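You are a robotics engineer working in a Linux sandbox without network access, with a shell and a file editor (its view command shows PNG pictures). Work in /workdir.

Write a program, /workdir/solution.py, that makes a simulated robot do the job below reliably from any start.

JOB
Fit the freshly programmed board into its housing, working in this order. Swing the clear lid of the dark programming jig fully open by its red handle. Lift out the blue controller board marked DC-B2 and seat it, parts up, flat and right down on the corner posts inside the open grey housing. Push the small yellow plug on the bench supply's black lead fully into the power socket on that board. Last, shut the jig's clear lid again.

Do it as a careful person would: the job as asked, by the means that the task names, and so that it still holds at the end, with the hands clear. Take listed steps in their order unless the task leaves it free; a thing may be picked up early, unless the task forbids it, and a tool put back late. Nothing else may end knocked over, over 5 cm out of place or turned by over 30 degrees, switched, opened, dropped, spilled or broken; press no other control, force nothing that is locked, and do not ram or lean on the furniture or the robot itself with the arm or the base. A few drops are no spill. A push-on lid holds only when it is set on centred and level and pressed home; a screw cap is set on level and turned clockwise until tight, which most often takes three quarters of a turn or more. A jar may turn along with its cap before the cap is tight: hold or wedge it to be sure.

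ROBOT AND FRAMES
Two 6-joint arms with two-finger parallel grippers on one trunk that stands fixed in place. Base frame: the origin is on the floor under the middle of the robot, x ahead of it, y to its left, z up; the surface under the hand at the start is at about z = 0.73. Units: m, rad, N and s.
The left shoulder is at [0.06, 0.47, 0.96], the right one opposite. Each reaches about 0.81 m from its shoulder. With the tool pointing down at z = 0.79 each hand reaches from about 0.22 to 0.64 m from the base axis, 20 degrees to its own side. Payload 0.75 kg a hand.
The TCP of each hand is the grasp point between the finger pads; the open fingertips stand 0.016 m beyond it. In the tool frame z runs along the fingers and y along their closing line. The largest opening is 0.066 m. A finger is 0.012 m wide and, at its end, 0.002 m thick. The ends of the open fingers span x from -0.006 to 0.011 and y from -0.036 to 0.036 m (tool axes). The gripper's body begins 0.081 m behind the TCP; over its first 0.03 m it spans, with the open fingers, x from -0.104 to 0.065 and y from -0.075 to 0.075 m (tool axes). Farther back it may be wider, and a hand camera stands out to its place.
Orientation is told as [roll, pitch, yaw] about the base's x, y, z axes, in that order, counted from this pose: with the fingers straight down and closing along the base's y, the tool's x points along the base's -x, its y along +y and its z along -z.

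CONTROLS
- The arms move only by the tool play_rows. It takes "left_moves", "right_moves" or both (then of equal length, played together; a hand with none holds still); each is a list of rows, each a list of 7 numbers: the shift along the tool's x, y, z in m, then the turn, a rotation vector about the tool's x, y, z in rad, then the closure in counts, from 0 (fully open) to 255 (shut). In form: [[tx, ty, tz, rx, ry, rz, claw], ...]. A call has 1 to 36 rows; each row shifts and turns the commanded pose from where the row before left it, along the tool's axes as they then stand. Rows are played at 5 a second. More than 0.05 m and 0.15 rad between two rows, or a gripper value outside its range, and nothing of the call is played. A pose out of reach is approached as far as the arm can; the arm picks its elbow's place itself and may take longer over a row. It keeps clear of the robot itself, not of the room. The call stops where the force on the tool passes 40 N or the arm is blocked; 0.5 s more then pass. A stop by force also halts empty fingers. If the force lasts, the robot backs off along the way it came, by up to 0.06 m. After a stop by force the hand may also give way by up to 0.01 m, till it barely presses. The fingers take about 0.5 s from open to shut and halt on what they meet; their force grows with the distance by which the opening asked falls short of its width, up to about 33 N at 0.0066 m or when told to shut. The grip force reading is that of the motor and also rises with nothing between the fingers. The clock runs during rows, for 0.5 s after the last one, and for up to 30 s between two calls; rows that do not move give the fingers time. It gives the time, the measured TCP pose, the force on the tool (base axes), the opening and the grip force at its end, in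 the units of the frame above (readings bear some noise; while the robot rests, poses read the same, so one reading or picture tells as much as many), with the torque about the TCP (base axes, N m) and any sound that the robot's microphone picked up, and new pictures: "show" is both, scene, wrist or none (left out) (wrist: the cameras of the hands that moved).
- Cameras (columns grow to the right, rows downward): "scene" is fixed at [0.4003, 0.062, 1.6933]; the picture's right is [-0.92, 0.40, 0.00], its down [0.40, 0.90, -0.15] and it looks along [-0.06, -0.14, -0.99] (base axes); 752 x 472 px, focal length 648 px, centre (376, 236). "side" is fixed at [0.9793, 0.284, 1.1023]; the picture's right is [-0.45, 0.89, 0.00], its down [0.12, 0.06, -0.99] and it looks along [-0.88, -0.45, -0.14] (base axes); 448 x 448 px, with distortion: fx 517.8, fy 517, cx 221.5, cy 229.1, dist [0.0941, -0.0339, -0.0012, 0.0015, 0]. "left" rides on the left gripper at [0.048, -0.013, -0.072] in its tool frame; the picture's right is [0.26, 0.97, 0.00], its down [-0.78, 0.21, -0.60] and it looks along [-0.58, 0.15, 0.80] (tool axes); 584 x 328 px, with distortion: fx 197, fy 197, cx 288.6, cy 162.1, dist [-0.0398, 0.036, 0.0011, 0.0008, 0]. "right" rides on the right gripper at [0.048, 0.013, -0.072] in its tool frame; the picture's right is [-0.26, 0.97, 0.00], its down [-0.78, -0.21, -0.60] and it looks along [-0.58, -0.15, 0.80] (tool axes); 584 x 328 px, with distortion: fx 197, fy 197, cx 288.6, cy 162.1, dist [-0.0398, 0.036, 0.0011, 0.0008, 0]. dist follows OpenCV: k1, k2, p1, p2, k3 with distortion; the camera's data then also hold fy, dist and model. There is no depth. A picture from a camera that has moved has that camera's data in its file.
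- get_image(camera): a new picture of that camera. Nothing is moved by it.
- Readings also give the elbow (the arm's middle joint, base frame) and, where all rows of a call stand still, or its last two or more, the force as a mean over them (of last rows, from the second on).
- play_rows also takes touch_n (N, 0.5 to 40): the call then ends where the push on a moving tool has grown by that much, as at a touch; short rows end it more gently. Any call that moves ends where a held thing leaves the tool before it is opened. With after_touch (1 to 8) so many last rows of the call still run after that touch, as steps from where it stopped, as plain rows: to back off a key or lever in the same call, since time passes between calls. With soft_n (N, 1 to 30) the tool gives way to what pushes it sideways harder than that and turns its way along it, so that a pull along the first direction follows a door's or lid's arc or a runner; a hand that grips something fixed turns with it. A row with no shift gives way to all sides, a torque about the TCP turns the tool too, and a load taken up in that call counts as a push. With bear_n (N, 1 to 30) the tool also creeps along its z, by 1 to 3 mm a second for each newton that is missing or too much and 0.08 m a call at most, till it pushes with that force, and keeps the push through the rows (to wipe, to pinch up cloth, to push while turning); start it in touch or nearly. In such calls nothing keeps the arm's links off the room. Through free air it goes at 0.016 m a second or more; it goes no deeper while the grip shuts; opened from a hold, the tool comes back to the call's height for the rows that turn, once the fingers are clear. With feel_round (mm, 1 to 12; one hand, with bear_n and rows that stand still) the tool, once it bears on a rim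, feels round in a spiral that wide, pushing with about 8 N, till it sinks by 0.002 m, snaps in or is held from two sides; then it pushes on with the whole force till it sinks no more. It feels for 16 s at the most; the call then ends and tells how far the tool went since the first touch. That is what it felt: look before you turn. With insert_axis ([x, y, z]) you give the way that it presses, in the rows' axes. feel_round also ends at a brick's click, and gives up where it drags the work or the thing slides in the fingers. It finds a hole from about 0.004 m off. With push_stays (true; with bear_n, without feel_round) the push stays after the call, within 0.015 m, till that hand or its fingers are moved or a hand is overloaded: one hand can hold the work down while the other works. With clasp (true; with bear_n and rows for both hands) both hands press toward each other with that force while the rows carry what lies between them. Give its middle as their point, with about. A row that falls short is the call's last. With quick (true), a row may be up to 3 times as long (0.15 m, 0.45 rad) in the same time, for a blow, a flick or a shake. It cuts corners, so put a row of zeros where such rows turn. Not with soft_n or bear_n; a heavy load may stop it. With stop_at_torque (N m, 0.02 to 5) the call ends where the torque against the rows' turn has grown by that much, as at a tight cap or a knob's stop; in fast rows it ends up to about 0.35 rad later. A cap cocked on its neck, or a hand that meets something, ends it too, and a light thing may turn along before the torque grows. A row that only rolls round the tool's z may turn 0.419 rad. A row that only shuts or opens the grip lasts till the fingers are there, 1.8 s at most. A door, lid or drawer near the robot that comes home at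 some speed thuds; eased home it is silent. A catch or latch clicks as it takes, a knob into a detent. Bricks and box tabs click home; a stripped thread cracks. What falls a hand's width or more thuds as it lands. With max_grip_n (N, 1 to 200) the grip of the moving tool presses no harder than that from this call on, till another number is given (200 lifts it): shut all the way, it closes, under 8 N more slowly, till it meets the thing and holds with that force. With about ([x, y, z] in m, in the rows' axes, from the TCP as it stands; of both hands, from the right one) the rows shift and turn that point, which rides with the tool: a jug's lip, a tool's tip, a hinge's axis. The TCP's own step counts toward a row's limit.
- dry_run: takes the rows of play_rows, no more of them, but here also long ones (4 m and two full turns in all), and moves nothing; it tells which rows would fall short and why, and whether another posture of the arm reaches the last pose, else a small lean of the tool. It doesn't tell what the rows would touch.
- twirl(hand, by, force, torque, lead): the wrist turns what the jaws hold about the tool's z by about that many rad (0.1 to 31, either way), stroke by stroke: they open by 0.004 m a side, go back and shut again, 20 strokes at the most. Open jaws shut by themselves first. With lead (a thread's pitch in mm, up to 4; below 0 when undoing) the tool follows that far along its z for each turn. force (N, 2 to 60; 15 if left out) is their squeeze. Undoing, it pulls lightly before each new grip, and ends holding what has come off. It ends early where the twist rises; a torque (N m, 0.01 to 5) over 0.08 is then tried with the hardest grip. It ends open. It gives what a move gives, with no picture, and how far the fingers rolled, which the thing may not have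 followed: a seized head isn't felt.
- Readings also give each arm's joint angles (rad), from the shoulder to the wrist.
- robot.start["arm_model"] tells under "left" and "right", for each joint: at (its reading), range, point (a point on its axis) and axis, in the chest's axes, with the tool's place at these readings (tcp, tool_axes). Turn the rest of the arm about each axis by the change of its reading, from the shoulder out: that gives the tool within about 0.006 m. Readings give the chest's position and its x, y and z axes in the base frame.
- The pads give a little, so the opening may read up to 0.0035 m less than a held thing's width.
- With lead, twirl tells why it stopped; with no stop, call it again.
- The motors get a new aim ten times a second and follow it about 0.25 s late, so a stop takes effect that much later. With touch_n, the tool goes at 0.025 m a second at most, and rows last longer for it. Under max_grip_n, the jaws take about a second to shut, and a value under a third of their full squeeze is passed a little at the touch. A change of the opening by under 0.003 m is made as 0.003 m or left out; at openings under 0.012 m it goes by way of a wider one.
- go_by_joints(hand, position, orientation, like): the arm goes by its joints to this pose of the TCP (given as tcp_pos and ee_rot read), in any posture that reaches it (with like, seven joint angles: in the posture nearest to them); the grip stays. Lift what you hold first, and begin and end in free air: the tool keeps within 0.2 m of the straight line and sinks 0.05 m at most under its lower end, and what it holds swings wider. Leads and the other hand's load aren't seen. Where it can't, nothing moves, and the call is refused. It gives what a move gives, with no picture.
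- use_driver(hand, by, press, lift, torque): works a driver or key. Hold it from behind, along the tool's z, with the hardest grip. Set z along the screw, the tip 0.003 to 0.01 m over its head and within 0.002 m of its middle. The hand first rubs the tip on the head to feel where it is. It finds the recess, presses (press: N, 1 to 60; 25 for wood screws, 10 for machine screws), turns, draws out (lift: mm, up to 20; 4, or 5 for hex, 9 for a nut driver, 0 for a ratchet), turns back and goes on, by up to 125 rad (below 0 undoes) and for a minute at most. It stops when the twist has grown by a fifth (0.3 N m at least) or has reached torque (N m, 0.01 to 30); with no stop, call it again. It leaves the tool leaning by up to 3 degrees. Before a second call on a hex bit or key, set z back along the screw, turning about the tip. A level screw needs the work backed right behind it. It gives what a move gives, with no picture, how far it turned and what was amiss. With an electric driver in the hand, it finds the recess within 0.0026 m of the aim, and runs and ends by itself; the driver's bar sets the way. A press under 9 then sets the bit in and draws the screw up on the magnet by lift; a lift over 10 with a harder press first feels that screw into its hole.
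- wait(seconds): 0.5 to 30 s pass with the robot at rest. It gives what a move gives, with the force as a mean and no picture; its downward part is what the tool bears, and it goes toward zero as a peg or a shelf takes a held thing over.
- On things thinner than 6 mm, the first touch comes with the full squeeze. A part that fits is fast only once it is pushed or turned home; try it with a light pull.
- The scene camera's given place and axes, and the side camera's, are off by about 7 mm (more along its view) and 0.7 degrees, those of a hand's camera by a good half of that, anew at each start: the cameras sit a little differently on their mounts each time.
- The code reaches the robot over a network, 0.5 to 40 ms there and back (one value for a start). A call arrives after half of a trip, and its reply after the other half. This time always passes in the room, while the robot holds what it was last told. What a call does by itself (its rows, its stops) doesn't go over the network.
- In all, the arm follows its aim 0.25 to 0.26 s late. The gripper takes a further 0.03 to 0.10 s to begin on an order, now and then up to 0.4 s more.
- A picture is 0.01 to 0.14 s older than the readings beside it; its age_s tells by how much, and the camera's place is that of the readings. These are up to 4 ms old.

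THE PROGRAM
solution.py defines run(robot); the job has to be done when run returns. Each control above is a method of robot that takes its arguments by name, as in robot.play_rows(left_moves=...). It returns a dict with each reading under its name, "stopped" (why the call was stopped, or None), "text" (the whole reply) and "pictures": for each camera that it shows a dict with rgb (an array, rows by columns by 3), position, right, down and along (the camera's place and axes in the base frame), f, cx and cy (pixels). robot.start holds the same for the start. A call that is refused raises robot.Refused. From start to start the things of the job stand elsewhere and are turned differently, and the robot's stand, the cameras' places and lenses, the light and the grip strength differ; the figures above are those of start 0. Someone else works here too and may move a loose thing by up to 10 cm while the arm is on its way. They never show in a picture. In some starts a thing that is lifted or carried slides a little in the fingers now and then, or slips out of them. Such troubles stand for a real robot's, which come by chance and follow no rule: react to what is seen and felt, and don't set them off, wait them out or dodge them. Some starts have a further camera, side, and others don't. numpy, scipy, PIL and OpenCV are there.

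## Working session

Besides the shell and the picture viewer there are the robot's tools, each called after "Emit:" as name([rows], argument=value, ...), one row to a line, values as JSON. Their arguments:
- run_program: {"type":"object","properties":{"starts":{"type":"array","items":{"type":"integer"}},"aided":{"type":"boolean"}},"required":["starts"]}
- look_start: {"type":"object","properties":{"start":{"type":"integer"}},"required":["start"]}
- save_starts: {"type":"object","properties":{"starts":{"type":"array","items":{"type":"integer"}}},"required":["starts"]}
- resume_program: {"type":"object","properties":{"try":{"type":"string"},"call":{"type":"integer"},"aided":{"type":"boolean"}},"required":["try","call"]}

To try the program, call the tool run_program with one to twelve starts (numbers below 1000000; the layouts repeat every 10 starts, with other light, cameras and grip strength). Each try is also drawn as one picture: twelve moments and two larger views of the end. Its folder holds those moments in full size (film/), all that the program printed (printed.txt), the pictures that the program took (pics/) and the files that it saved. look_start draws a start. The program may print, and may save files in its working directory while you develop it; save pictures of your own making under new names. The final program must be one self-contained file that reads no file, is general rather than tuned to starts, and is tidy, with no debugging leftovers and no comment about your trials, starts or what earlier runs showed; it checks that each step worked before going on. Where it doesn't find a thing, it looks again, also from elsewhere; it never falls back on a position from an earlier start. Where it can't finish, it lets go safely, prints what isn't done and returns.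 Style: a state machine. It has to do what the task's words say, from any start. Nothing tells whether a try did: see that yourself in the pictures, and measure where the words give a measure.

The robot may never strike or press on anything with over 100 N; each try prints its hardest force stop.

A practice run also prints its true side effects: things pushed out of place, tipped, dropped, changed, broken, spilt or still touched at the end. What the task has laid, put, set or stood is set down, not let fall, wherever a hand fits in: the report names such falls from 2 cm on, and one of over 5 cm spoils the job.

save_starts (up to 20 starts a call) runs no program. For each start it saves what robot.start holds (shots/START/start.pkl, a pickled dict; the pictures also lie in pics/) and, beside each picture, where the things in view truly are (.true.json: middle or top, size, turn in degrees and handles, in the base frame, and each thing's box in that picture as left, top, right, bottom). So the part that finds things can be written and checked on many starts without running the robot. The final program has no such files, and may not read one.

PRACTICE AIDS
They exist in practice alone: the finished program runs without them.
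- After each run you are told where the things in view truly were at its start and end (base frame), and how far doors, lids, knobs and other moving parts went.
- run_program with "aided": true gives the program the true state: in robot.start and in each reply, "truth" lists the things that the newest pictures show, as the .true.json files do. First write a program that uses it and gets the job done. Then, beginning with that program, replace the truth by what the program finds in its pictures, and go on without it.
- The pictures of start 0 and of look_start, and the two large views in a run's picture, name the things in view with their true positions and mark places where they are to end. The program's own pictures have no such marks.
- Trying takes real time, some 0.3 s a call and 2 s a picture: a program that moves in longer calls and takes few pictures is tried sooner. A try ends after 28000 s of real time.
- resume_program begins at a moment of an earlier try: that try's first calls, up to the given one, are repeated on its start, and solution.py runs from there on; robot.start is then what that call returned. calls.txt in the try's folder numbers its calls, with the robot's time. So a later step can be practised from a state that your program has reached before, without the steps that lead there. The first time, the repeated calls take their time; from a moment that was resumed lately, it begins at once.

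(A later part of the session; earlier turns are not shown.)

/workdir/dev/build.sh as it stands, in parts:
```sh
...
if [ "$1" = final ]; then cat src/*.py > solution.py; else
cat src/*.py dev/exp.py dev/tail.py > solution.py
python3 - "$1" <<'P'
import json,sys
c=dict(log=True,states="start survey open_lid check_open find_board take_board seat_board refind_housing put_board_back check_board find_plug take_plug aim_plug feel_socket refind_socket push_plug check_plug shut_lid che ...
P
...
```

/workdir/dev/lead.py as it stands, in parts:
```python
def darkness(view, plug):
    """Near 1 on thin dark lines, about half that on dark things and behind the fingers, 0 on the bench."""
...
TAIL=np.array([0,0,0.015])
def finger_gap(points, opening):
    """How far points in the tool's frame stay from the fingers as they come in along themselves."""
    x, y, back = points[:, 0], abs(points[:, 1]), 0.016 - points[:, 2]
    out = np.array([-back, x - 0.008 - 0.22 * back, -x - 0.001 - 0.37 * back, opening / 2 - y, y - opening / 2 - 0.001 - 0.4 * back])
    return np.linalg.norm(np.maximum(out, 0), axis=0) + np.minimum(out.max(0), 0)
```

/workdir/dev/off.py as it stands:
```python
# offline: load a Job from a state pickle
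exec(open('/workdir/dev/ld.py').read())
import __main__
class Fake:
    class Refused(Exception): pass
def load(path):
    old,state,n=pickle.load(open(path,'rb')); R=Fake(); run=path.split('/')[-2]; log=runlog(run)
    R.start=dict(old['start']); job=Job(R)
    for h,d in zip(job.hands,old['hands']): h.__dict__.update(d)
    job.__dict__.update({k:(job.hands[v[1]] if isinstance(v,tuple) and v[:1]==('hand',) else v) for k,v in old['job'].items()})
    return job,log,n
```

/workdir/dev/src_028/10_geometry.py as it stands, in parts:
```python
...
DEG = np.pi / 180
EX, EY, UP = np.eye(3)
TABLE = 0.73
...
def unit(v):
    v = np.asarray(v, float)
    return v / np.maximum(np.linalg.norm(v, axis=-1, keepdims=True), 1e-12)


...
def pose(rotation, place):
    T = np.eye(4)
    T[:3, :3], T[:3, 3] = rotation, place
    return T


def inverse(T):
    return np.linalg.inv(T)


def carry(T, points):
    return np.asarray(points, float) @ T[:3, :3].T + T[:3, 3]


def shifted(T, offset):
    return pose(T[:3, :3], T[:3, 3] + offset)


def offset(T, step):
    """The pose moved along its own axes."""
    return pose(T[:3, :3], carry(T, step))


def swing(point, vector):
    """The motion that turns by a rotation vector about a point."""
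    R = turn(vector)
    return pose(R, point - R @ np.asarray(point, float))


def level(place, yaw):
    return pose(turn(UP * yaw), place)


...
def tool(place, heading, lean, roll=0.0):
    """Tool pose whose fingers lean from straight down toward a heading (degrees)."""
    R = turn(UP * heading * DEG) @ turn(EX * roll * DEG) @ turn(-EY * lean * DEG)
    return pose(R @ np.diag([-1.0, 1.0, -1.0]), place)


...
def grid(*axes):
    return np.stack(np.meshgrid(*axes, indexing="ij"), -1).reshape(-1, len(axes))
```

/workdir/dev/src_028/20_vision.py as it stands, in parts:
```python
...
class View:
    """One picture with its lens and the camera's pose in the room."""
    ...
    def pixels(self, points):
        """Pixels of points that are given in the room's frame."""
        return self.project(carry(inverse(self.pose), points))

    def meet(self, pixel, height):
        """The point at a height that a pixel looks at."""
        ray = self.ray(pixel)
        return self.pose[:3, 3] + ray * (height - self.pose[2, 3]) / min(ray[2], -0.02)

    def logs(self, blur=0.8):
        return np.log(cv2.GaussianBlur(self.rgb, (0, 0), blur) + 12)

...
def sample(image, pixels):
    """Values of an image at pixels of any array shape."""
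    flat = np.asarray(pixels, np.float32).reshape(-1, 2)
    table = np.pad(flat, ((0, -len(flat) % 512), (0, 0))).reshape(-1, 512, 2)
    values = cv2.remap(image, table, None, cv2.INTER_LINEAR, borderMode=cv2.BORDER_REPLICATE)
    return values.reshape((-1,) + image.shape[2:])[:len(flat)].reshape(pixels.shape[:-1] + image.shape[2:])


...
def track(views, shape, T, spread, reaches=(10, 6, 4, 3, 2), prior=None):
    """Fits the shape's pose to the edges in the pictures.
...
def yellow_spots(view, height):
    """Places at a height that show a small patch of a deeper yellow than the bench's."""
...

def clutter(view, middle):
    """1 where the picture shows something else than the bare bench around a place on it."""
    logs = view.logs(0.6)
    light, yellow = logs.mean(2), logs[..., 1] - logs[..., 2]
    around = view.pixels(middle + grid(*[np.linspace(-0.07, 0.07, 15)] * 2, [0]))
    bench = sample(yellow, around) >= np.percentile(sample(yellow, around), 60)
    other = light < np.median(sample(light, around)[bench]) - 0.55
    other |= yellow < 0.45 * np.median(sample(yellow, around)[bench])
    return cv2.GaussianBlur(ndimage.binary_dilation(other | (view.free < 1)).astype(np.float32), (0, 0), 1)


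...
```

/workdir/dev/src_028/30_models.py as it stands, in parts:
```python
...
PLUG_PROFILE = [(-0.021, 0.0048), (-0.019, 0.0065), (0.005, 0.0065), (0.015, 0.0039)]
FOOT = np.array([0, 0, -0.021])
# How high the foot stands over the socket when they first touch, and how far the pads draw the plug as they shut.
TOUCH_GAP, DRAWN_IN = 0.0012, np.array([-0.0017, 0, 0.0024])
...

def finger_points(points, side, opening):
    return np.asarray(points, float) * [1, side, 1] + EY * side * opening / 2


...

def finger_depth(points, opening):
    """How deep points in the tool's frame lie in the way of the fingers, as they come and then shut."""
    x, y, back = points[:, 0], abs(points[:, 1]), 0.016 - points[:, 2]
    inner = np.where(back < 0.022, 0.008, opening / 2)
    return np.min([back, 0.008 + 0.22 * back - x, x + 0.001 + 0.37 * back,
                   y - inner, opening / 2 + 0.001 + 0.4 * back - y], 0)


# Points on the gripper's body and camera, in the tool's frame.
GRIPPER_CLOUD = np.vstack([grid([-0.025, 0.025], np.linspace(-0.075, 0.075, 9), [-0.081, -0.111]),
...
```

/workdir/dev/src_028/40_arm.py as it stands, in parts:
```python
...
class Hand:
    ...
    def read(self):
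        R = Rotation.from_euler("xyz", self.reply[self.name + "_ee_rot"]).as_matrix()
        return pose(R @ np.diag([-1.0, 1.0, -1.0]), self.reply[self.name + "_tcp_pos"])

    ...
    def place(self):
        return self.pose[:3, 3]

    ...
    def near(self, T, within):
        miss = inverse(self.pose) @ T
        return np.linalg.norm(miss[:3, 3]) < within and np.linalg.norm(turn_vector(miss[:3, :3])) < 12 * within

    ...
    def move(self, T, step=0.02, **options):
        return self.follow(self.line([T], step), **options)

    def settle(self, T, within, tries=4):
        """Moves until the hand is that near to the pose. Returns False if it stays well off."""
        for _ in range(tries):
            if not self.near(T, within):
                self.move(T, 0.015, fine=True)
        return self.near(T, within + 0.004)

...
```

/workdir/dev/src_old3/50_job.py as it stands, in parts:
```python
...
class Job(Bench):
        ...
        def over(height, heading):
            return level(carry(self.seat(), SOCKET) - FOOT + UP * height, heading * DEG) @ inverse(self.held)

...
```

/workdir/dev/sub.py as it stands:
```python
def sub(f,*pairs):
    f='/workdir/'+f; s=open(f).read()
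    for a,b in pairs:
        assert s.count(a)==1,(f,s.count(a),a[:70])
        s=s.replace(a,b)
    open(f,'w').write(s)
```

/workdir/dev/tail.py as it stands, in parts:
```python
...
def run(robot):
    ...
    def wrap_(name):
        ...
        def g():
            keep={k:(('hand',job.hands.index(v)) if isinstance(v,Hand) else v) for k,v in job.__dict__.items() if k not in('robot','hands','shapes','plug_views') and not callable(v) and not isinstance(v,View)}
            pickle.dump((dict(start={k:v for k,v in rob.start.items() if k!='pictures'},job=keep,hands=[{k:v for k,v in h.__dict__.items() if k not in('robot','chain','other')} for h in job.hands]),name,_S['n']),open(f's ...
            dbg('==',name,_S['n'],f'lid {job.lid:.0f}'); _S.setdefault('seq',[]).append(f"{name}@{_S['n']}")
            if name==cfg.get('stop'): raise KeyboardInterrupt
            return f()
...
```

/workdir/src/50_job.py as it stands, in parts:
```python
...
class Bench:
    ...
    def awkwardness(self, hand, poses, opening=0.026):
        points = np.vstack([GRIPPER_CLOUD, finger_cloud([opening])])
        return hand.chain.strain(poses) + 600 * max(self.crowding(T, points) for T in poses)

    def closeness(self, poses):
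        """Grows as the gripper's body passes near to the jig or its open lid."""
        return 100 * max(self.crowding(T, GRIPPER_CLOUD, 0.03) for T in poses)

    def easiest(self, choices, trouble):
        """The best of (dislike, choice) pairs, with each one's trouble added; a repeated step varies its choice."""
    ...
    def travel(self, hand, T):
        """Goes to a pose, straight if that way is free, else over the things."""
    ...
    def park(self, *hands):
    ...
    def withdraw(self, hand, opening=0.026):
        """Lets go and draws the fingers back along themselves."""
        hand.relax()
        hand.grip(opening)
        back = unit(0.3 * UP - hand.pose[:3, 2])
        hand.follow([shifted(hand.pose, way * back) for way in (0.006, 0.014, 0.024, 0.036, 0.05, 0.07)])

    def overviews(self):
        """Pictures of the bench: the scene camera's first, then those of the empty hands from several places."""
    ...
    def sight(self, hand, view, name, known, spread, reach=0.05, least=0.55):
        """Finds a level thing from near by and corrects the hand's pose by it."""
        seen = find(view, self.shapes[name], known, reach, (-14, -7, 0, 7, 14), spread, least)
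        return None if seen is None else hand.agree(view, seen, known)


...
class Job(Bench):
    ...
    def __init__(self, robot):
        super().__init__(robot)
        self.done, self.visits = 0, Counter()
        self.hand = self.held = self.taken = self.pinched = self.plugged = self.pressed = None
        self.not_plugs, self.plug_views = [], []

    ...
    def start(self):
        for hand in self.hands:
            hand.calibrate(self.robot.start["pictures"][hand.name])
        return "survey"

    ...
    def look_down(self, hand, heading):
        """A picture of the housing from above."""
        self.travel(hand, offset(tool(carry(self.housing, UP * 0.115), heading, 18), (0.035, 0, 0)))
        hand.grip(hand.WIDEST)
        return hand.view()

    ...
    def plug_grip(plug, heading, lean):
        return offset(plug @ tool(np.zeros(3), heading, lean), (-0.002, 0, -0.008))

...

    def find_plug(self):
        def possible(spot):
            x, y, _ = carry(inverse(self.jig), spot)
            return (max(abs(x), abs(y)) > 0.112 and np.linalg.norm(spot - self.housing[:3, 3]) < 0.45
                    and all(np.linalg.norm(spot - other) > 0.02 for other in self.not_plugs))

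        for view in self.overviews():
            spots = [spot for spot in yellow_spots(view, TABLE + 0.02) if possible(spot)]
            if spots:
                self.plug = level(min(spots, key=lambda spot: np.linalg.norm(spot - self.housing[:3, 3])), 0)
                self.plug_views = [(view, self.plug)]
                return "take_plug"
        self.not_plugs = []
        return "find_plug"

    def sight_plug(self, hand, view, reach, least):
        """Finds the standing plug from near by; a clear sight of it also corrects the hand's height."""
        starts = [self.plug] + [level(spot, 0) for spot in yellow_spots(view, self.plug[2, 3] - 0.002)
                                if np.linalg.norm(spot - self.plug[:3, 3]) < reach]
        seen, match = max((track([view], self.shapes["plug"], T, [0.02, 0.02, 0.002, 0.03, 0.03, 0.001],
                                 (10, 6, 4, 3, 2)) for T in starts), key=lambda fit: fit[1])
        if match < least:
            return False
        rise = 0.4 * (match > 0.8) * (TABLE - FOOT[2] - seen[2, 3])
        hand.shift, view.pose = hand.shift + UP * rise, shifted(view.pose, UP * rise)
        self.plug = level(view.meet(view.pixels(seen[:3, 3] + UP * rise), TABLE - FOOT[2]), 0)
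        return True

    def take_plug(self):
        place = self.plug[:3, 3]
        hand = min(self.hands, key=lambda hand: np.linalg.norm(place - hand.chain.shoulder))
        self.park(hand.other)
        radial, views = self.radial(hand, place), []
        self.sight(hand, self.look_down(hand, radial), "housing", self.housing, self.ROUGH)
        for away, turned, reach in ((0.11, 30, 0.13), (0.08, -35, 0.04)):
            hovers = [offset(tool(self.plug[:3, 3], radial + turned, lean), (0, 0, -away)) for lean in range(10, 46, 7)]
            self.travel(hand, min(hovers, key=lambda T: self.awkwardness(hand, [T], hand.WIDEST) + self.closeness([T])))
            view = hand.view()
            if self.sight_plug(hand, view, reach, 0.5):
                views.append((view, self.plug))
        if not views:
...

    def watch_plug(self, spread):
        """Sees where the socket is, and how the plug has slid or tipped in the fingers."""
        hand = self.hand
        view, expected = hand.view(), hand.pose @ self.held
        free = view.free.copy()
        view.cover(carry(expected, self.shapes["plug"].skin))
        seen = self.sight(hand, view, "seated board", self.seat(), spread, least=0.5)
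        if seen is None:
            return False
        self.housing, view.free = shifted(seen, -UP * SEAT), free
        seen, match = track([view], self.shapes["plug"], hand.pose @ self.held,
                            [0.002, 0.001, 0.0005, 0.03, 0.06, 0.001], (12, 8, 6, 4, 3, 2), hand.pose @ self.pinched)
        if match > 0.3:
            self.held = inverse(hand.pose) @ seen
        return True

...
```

```bash
cd /workdir; cp -r src dev/src_029; cat > /tmp/e.py <<'E'
exec(open('dev/sub.py').read())
s=open('src/20_vision.py').read(); s=s[:s.index('def clutter(view, middle):')]
s+='''def darkness(view, place):
    """A function of offsets from a place: 1 where the view shows a thin dark line, about half that on
    other dark things and behind the fingers, 0 on the bench."""
    light = view.logs(0.6).mean(2)
    slack = 0.004 * view.focal[0]
    width = slack / np.linalg.norm(place - view.pose[:3, 3])
    bench = np.percentile(sample(light, view.pixels(place + grid(*[np.linspace(-0.07, 0.07, 15)] * 2, [0]))), 75)
    dark = np.clip((bench - light - 0.3) / 0.6, 0, 1)
    thin = np.clip((ndimage.grey_closing(light, int(2 * width) | 1) - light) / 0.6, 0, 1)
    image = ndimage.maximum_filter(np.where(view.free > 0, 0.5 * dark * (1 + thin), 0.4), int(2 * slack) | 1)
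    image = cv2.GaussianBlur(image.astype(np.float32), (0, 0), max(0.3 * width, slack))
    return lambda offsets: sample(image, view.pixels(place + offsets))


def trace_line(looks, start, way, floor):
    """The smooth line from a point on that stays darkest in all looks, as offsets 3 mm apart."""
    bends = grid(*[[-0.25, 0, 0.25]] * 3)
    lines, ways, scores = start[None, None], way[None], np.zeros(1)
    for _ in range(40):
        new = unit(ways[:, None] + bends)
        ends = lines[:, -1:] + 0.003 * new
        total = scores[:, None] + np.mean([np.log(0.1 + look(ends)) for look in looks], 0)
        total -= 2 * np.sum((new - ways[:, None]) ** 2, 2) + 10 * (ends[..., 2] < floor)
        order = np.argsort(-total, axis=None)
        cells = np.concatenate([ends / 0.0015, new / 0.3], 2).reshape(-1, 6)[order].round()
        best = np.unravel_index(order[np.sort(np.unique(cells, axis=0, return_index=True)[1])[:300]], total.shape)
        lines, ways, scores = np.concatenate([lines[best[0]], ends[best][:, None]], 1), new[best], total[best]
    return lines[0]
'''
open('src/20_vision.py','w').write(s)
s=open('src/30_models.py').read(); a=s.index('def finger_depth'); b=s.index("# Points on the gripper's body")
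s=s[:a]+'''def finger_gap(points, opening):
    """How far points in the tool's frame stay from the fingers as these come in along themselves."""
    x, y, back = points[:, 0], abs(points[:, 1]) - opening / 2, 0.016 - points[:, 2]
    out = np.array([-back, x - 0.008 - 0.22 * back, -x - 0.001 - 0.37 * back, -y, y - 0.001 - 0.4 * back])
    return np.linalg.norm(np.maximum(out, 0), axis=0) + np.minimum(out.max(0), 0)


'''+s[b:]
s=s.replace("FOOT = np.array([0, 0, -0.021])","FOOT, TAIL = -0.021 * UP, 0.015 * UP")
s=s.replace('''def finger_points(''','''def resting_plugs(place):
    """The plug's poses on the bench at a place: standing, then lying with its x axis up in each direction."""
    lying = [level([*place[:2], TABLE + 0.0065], yaw * DEG) @ swing(np.zeros(3), -EY * np.pi / 2)
             for yaw in range(0, 360, 30)]
    return [level([*place[:2], TABLE - FOOT[2]], 0)] + lying


def stands(plug):
    return plug[2, 2] > 0.9


def finger_points(''',1)
open('src/30_models.py','w').write(s)
s=open('src/50_job.py').read(); a=s.index('    def find_plug'); b=s.index('    def watch_plug')
s=s[:a]+'''    def find_plug(self):
        def possible(spot):
            x, y, _ = carry(inverse(self.jig), spot)
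            return (max(abs(x), abs(y)) > 0.112 and np.linalg.norm(spot - self.housing[:3, 3]) < 0.45
                    and all(np.linalg.norm(spot - other) > 0.02 for other in self.not_plugs))

        for view in self.overviews():
            spots = [spot for spot in yellow_spots(view, TABLE + 0.018) if possible(spot)]
            if spots:
                spot = min(spots, key=lambda spot: np.linalg.norm(spot - self.housing[:3, 3]))
                self.plug, self.overview = resting_plugs(spot)[0], (view, spot)
                return "study_plug"
        self.not_plugs = []
        return "find_plug"

    def fit_plug(self, view, guesses):
        standing, lying = [0.02, 0.02, 0.002, 0.03, 0.03, 0.001], [0.002, 0.02, 0.02, 0.3, 0.1, 0.001]
        return max((track([view], self.shapes["plug"], T, standing if stands(T) else lying, (10, 6, 4, 3, 2))
                    for T in guesses), key=lambda fit: fit[1])

    def sight_plug(self, hand, view, reach, least):
        """Finds the plug from near by, standing or lying; a clear sight of it also corrects the hand's height."""
        spots = [spot for spot in yellow_spots(view, self.plug[2, 3]) if np.linalg.norm(spot - self.plug[:3, 3]) < reach]
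        seen, match = self.fit_plug(view, [self.plug] + [pose(self.plug[:3, :3], spot) for spot in spots])
        if spots and not (stands(seen) and match > 0.8):
            others = [pose(T[:3, :3], view.meet(view.pixels(spot), T[2, 3])) for spot in spots for T in resting_plugs(spot)]
            if (other := self.fit_plug(view, others))[1] > match + 0.05 + 0.1 * stands(seen):
                seen, match = other
        if match < least:
            return False
        rest = resting_plugs(seen[:3, 3])[0 if stands(seen) else 1]
        rise = 0.4 * (match > 0.8) * (rest[2, 3] - seen[2, 3])
        hand.shift, view.pose = hand.shift + UP * rise, shifted(view.pose, UP * rise)
        self.plug = pose((rest if stands(seen) else seen)[:3, :3], view.meet(view.pixels(seen[:3, 3] + UP * rise), rest[2, 3]))
        return True

    def study_plug(self):
        """Looks at the plug from two sides for the run of its lead and for what else stands near."""
        overview, spot = self.overview
        hand = self.hand = min(self.hands, key=lambda hand: np.linalg.norm(spot - hand.chain.shoulder))
        self.park(hand.other)
        radial, looks = self.radial(hand, spot), []
        self.sight(hand, self.look_down(hand, radial), "housing", self.housing, self.ROUGH)
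        for away, turned, reach in ((0.11, 30, 0.13), (0.08, -35, 0.04)):
            hovers = [offset(tool(self.plug[:3, 3], radial + turned, lean), (0, 0, -away)) for lean in range(10, 46, 7)]
            self.travel(hand, min(hovers, key=lambda T: self.awkwardness(hand, [T], hand.WIDEST) + self.closeness([T])))
            if self.sight_plug(hand, view := hand.view(), reach, 0.5):
                looks.append(darkness(view, self.plug[:3, 3]))
        if not looks:
            self.not_plugs.append(spot)
            return "find_plug"
        if np.linalg.norm(self.plug[:3, 3] - spot) < 0.035:
            looks.append(darkness(overview, overview.meet(overview.pixels(spot), self.plug[2, 3] - 0.002)))
        floor = TABLE - self.plug[2, 3]
        self.lead = trace_line(looks, self.plug[:3, :3] @ TAIL, self.plug[:3, 2], floor - 0.002)
        around = grid(*[np.arange(-0.06, 0.06, 0.003)] * 2, floor + np.arange(0.009, 0.045, 0.003))
        self.around = around[np.min([look(around) for look in looks], 0) > 0.3]
        return "take_plug" if stands(self.plug) else "stand_plug"

    def take_plug(self):
        def dislike(heading, lean, opening):
            """A finger that brushes the lead on its way in pulls the plug over."""
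            grip = inverse(self.plug_grip(np.eye(4), heading, lean))
            lead, around = carry(grip, self.lead), carry(grip, self.around)
            return ((max(0.009 - finger_gap(lead, opening).min(), 0) / 0.0025) ** 2
                    + 100 * max(-finger_gap(lead, 0.013).min(), 0) + 0.03 * np.sum(finger_gap(around, opening) < 0.002)
                    + 0.002 * (lean - 14) ** 2 + 0.004 * abs(heading) + 30 * (opening - 0.026))

        def trouble(heading, lean, opening):
            poses = [offset(self.plug_grip(self.plug, heading, lean), (0, 0, -away)) for away in (0, 0.075)]
            return self.awkwardness(hand, poses, opening) + self.closeness(poses)

        hand = self.hand
        choices = grid(self.radial(hand, self.plug[:3, 3]) + np.arange(-120, 121, 5), range(6, 37, 6), (0.026, 0.034, 0.044))
        choice = self.easiest([(dislike(*choice), tuple(choice)) for choice in choices], trouble)
        if choice is None:
            return "give_up"
        heading, lean, opening = choice
        hand.grip(opening)
        self.travel(hand, offset(self.plug_grip(self.plug, heading, lean), (0, 0, -0.075)))
        for away in (0.075, 0.045, 0.022, 0.0):
            hand.settle(offset(self.plug_grip(self.plug, heading, lean), (0, 0, -away)), 0.001 + 0.05 * away)
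            if not (self.sight_plug(hand, hand.view(), 0.04 + away, 0.3) and stands(self.plug)):
                self.withdraw(hand, opening)
                return "find_plug"
        self.taken = hand.pose
        self.held = offset(inverse(hand.pose) @ self.plug @ level(np.zeros(3), heading * DEG), DRAWN_IN)
        self.held[1, 3] = 0
        self.pinched = self.held
        hand.grip(0)
        if hand.holds:
            hand.move(shifted(hand.pose, UP * 0.055), 0.01)
        return "aim_plug"

    def stand_plug(self):
        return "give_up"

'''+s[b:]
s=s.replace("self.not_plugs, self.plug_views = [], []","self.not_plugs, self.overview, self.lead, self.around = [], None, None, None")
open('src/50_job.py','w').write(s)
sub('dev/tail.py',("'plug_views')","'overview')"))
sub('dev/build.sh',("find_plug take_plug","find_plug study_plug stand_plug put_plug_back take_plug"))
E
python3 /tmp/e.py; cat > dev/pv.py <<'E'
# replay study_plug offline on logged pictures
exec(open('/workdir/dev/off.py').read())
def study(run,k=0):
    fs=sorted(glob.glob(f'/workdir/runs/{run}/st_*_study_plug.pkl') or glob.glob(f'/workdir/runs/{run}/st_*_take_plug.pkl'),key=lambda s:int(s.split('st_')[-1].split('_')[0]))
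    job,log,n=load(fs[k]); raw=pickle.load(open(f'/workdir/runs/{run}/log.pkl','rb'))['log']
    scene=[r for m,c,kw,r in raw if m<=n and c=='get_image' and kw['camera']=='scene'][-1]
    job.overview=(View(scene['pictures']['scene']),job.plug[:3,3]); job.plug=resting_plugs(job.plug[:3,3])[0]
    shots=iter([m for m,c,kw,r in raw if m>n and c=='get_image']); hand=job.hands[1]; job.seen=[]; job.repeats=0
    class R:
        def get_image(s,camera): hand.reply=log[next(shots)]; return hand.reply
    hand.robot=R(); job.park=job.travel=job.withdraw=hand.grip=hand.settle=hand.move=lambda *a,**k:True
    sp=job.sight_plug
    def sp2(h,v,*a): r=sp(h,v,*a); job.seen.append((v,job.plug,r)); return r
    job.sight_plug=sp2
    return job,job.study_plug()
E
cat > /tmp/t.py <<'E'
exec(open('dev/pv.py').read()); import time
ref=pickle.load(open('dev/leadref.pkl','rb'))
runs=[r.split('/')[1] for r in sorted(glob.glob('runs/02[589]_*')) if glob.glob(r+'/st_*_take_plug.pkl')]
for run in sorted(runs,key=lambda r:r[-1]):
    t0=time.time(); job,st=study(run); e=job.easiest; C=[]
    job.easiest=lambda c,t:(C.append((r:=e(c,t),[d for d,x in c if x==r][0],t(*r))),r)[1]
    l=ref[run[-1]]; dev=np.linalg.norm(job.lead[:31,None]-l,axis=2).min(1).max()*1e3; p=job.plug
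    st2=job.take_plug() if st=='take_plug' else ''
    (h,le,op),d,t=C[0]; G=job.plug_grip(np.eye(4),h,le)
    ad=job.jig@level([-0.092,-0.193,0],0); box=carry(ad,grid(np.linspace(-.018,.018,10),np.linspace(-.02,.02,10),np.linspace(0,.043,10)))
    print(run[2:].replace('_start',' '),st,st2,''.join('x' if not r else 'S' if stands(T) else 'L' for v,T,r in job.seen),f'dev {dev:.0f} n{len(job.around)} | {h:.0f},{le:.0f},{op*1e3:.0f} d{d:.1f} t{t:.1f} gap {finger_gap(carry(inverse(G),l),op).min()*1e3-1.5:.1f} shut {finger_gap(carry(inverse(G),l),.013).min()*1e3-1.5:.1f} adapter {finger_gap(carry(inverse(p@G),box),op).min()*1e3:.0f} {time.time()-t0:.0f}s')
E
python3 /tmp/t.py
```

```text
8 0 take_plug find_plug SSSSSx dev 4 n36 | -18,18,26 d0.1 t0.6 gap 10.3 shut 3.8 adapter 83 2s
9 80 take_plug find_plug SSSSL dev 2 n81 | -18,18,26 d0.1 t0.4 gap 10.3 shut 3.8 adapter 87 1s
5 61 take_plug find_plug SSSSSx dev 4 n109 | 110,12,26 d0.5 t0.0 gap 6.0 shut -0.0 adapter 99 1s
8 72 take_plug find_plug SSSSSx dev 2 n1285 | 2,12,26 d0.0 t0.0 gap 7.5 shut 1.3 adapter 24 1s
9 72 take_plug aim_plug SSSSSS dev 2 n1271 | 7,12,26 d0.0 t0.0 gap 8.6 shut 2.3 adapter 25 1s
5 53 take_plug find_plug SSSSSx dev 8 n260 | 29,6,26 d0.2 t0.0 gap 3.8 shut 1.1 adapter 88 1s
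8 33 take_plug find_plug SSSSSx dev 2 n271 | 17,6,34 d0.5 t0.0 gap 8.9 shut -1.6 adapter 81 1s
9 83 take_plug find_plug xSSSSx dev 14 n820 | 5,12,44 d0.6 t0.0 gap 10.9 shut -4.6 adapter 62 1s
5 54 take_plug find_plug SSSSSx dev 4 n129 | 1,12,26 d0.0 t0.0 gap 7.9 shut 1.6 adapter 130 1s
8 4 take_plug find_plug SSSSSx dev 3 n213 | 1,12,26 d0.0 t0.0 gap 7.9 shut 1.7 adapter 128 1s
5 65 take_plug find_plug SSSSSx dev 1 n1638 | 77,36,44 d2.7 t0.7 gap 5.5 shut 4.3 adapter 22 8sTraceback (most recent call last):
  File "/tmp/t.py", line 8, in <module>
    st2=job.take_plug() if st=='take_plug' else ''
        ~~~~~~~~~~~~~^^
  File "/workdir/src/50_job.py", line 584, in take_plug
    if not (self.sight_plug(hand, hand.view(), 0.04 + away, 0.3) and stands(self.plug)):
                                  ~~~~~~~~~^^
  File "/workdir/src/40_arm.py", line 233, in view
    picture = self.robot.get_image(camera=self.name)["pictures"][self.name]
              ~~~~~~~~~~~~~~~~~~~~~~~~~~~~~~~~~~~~~~~~~~~~~~~~~~^^^^^^^^^^^
KeyError: 'right'
```

```bash
cd /workdir && ls && wc -l src/*
```

```text
__pycache__
dev
pics
runs
shots
solution.py
src
start0
view
   91 src/10_geometry.py
  291 src/20_vision.py
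  214 src/30_models.py
  258 src/40_arm.py
  712 src/50_job.py
 1566 total
```

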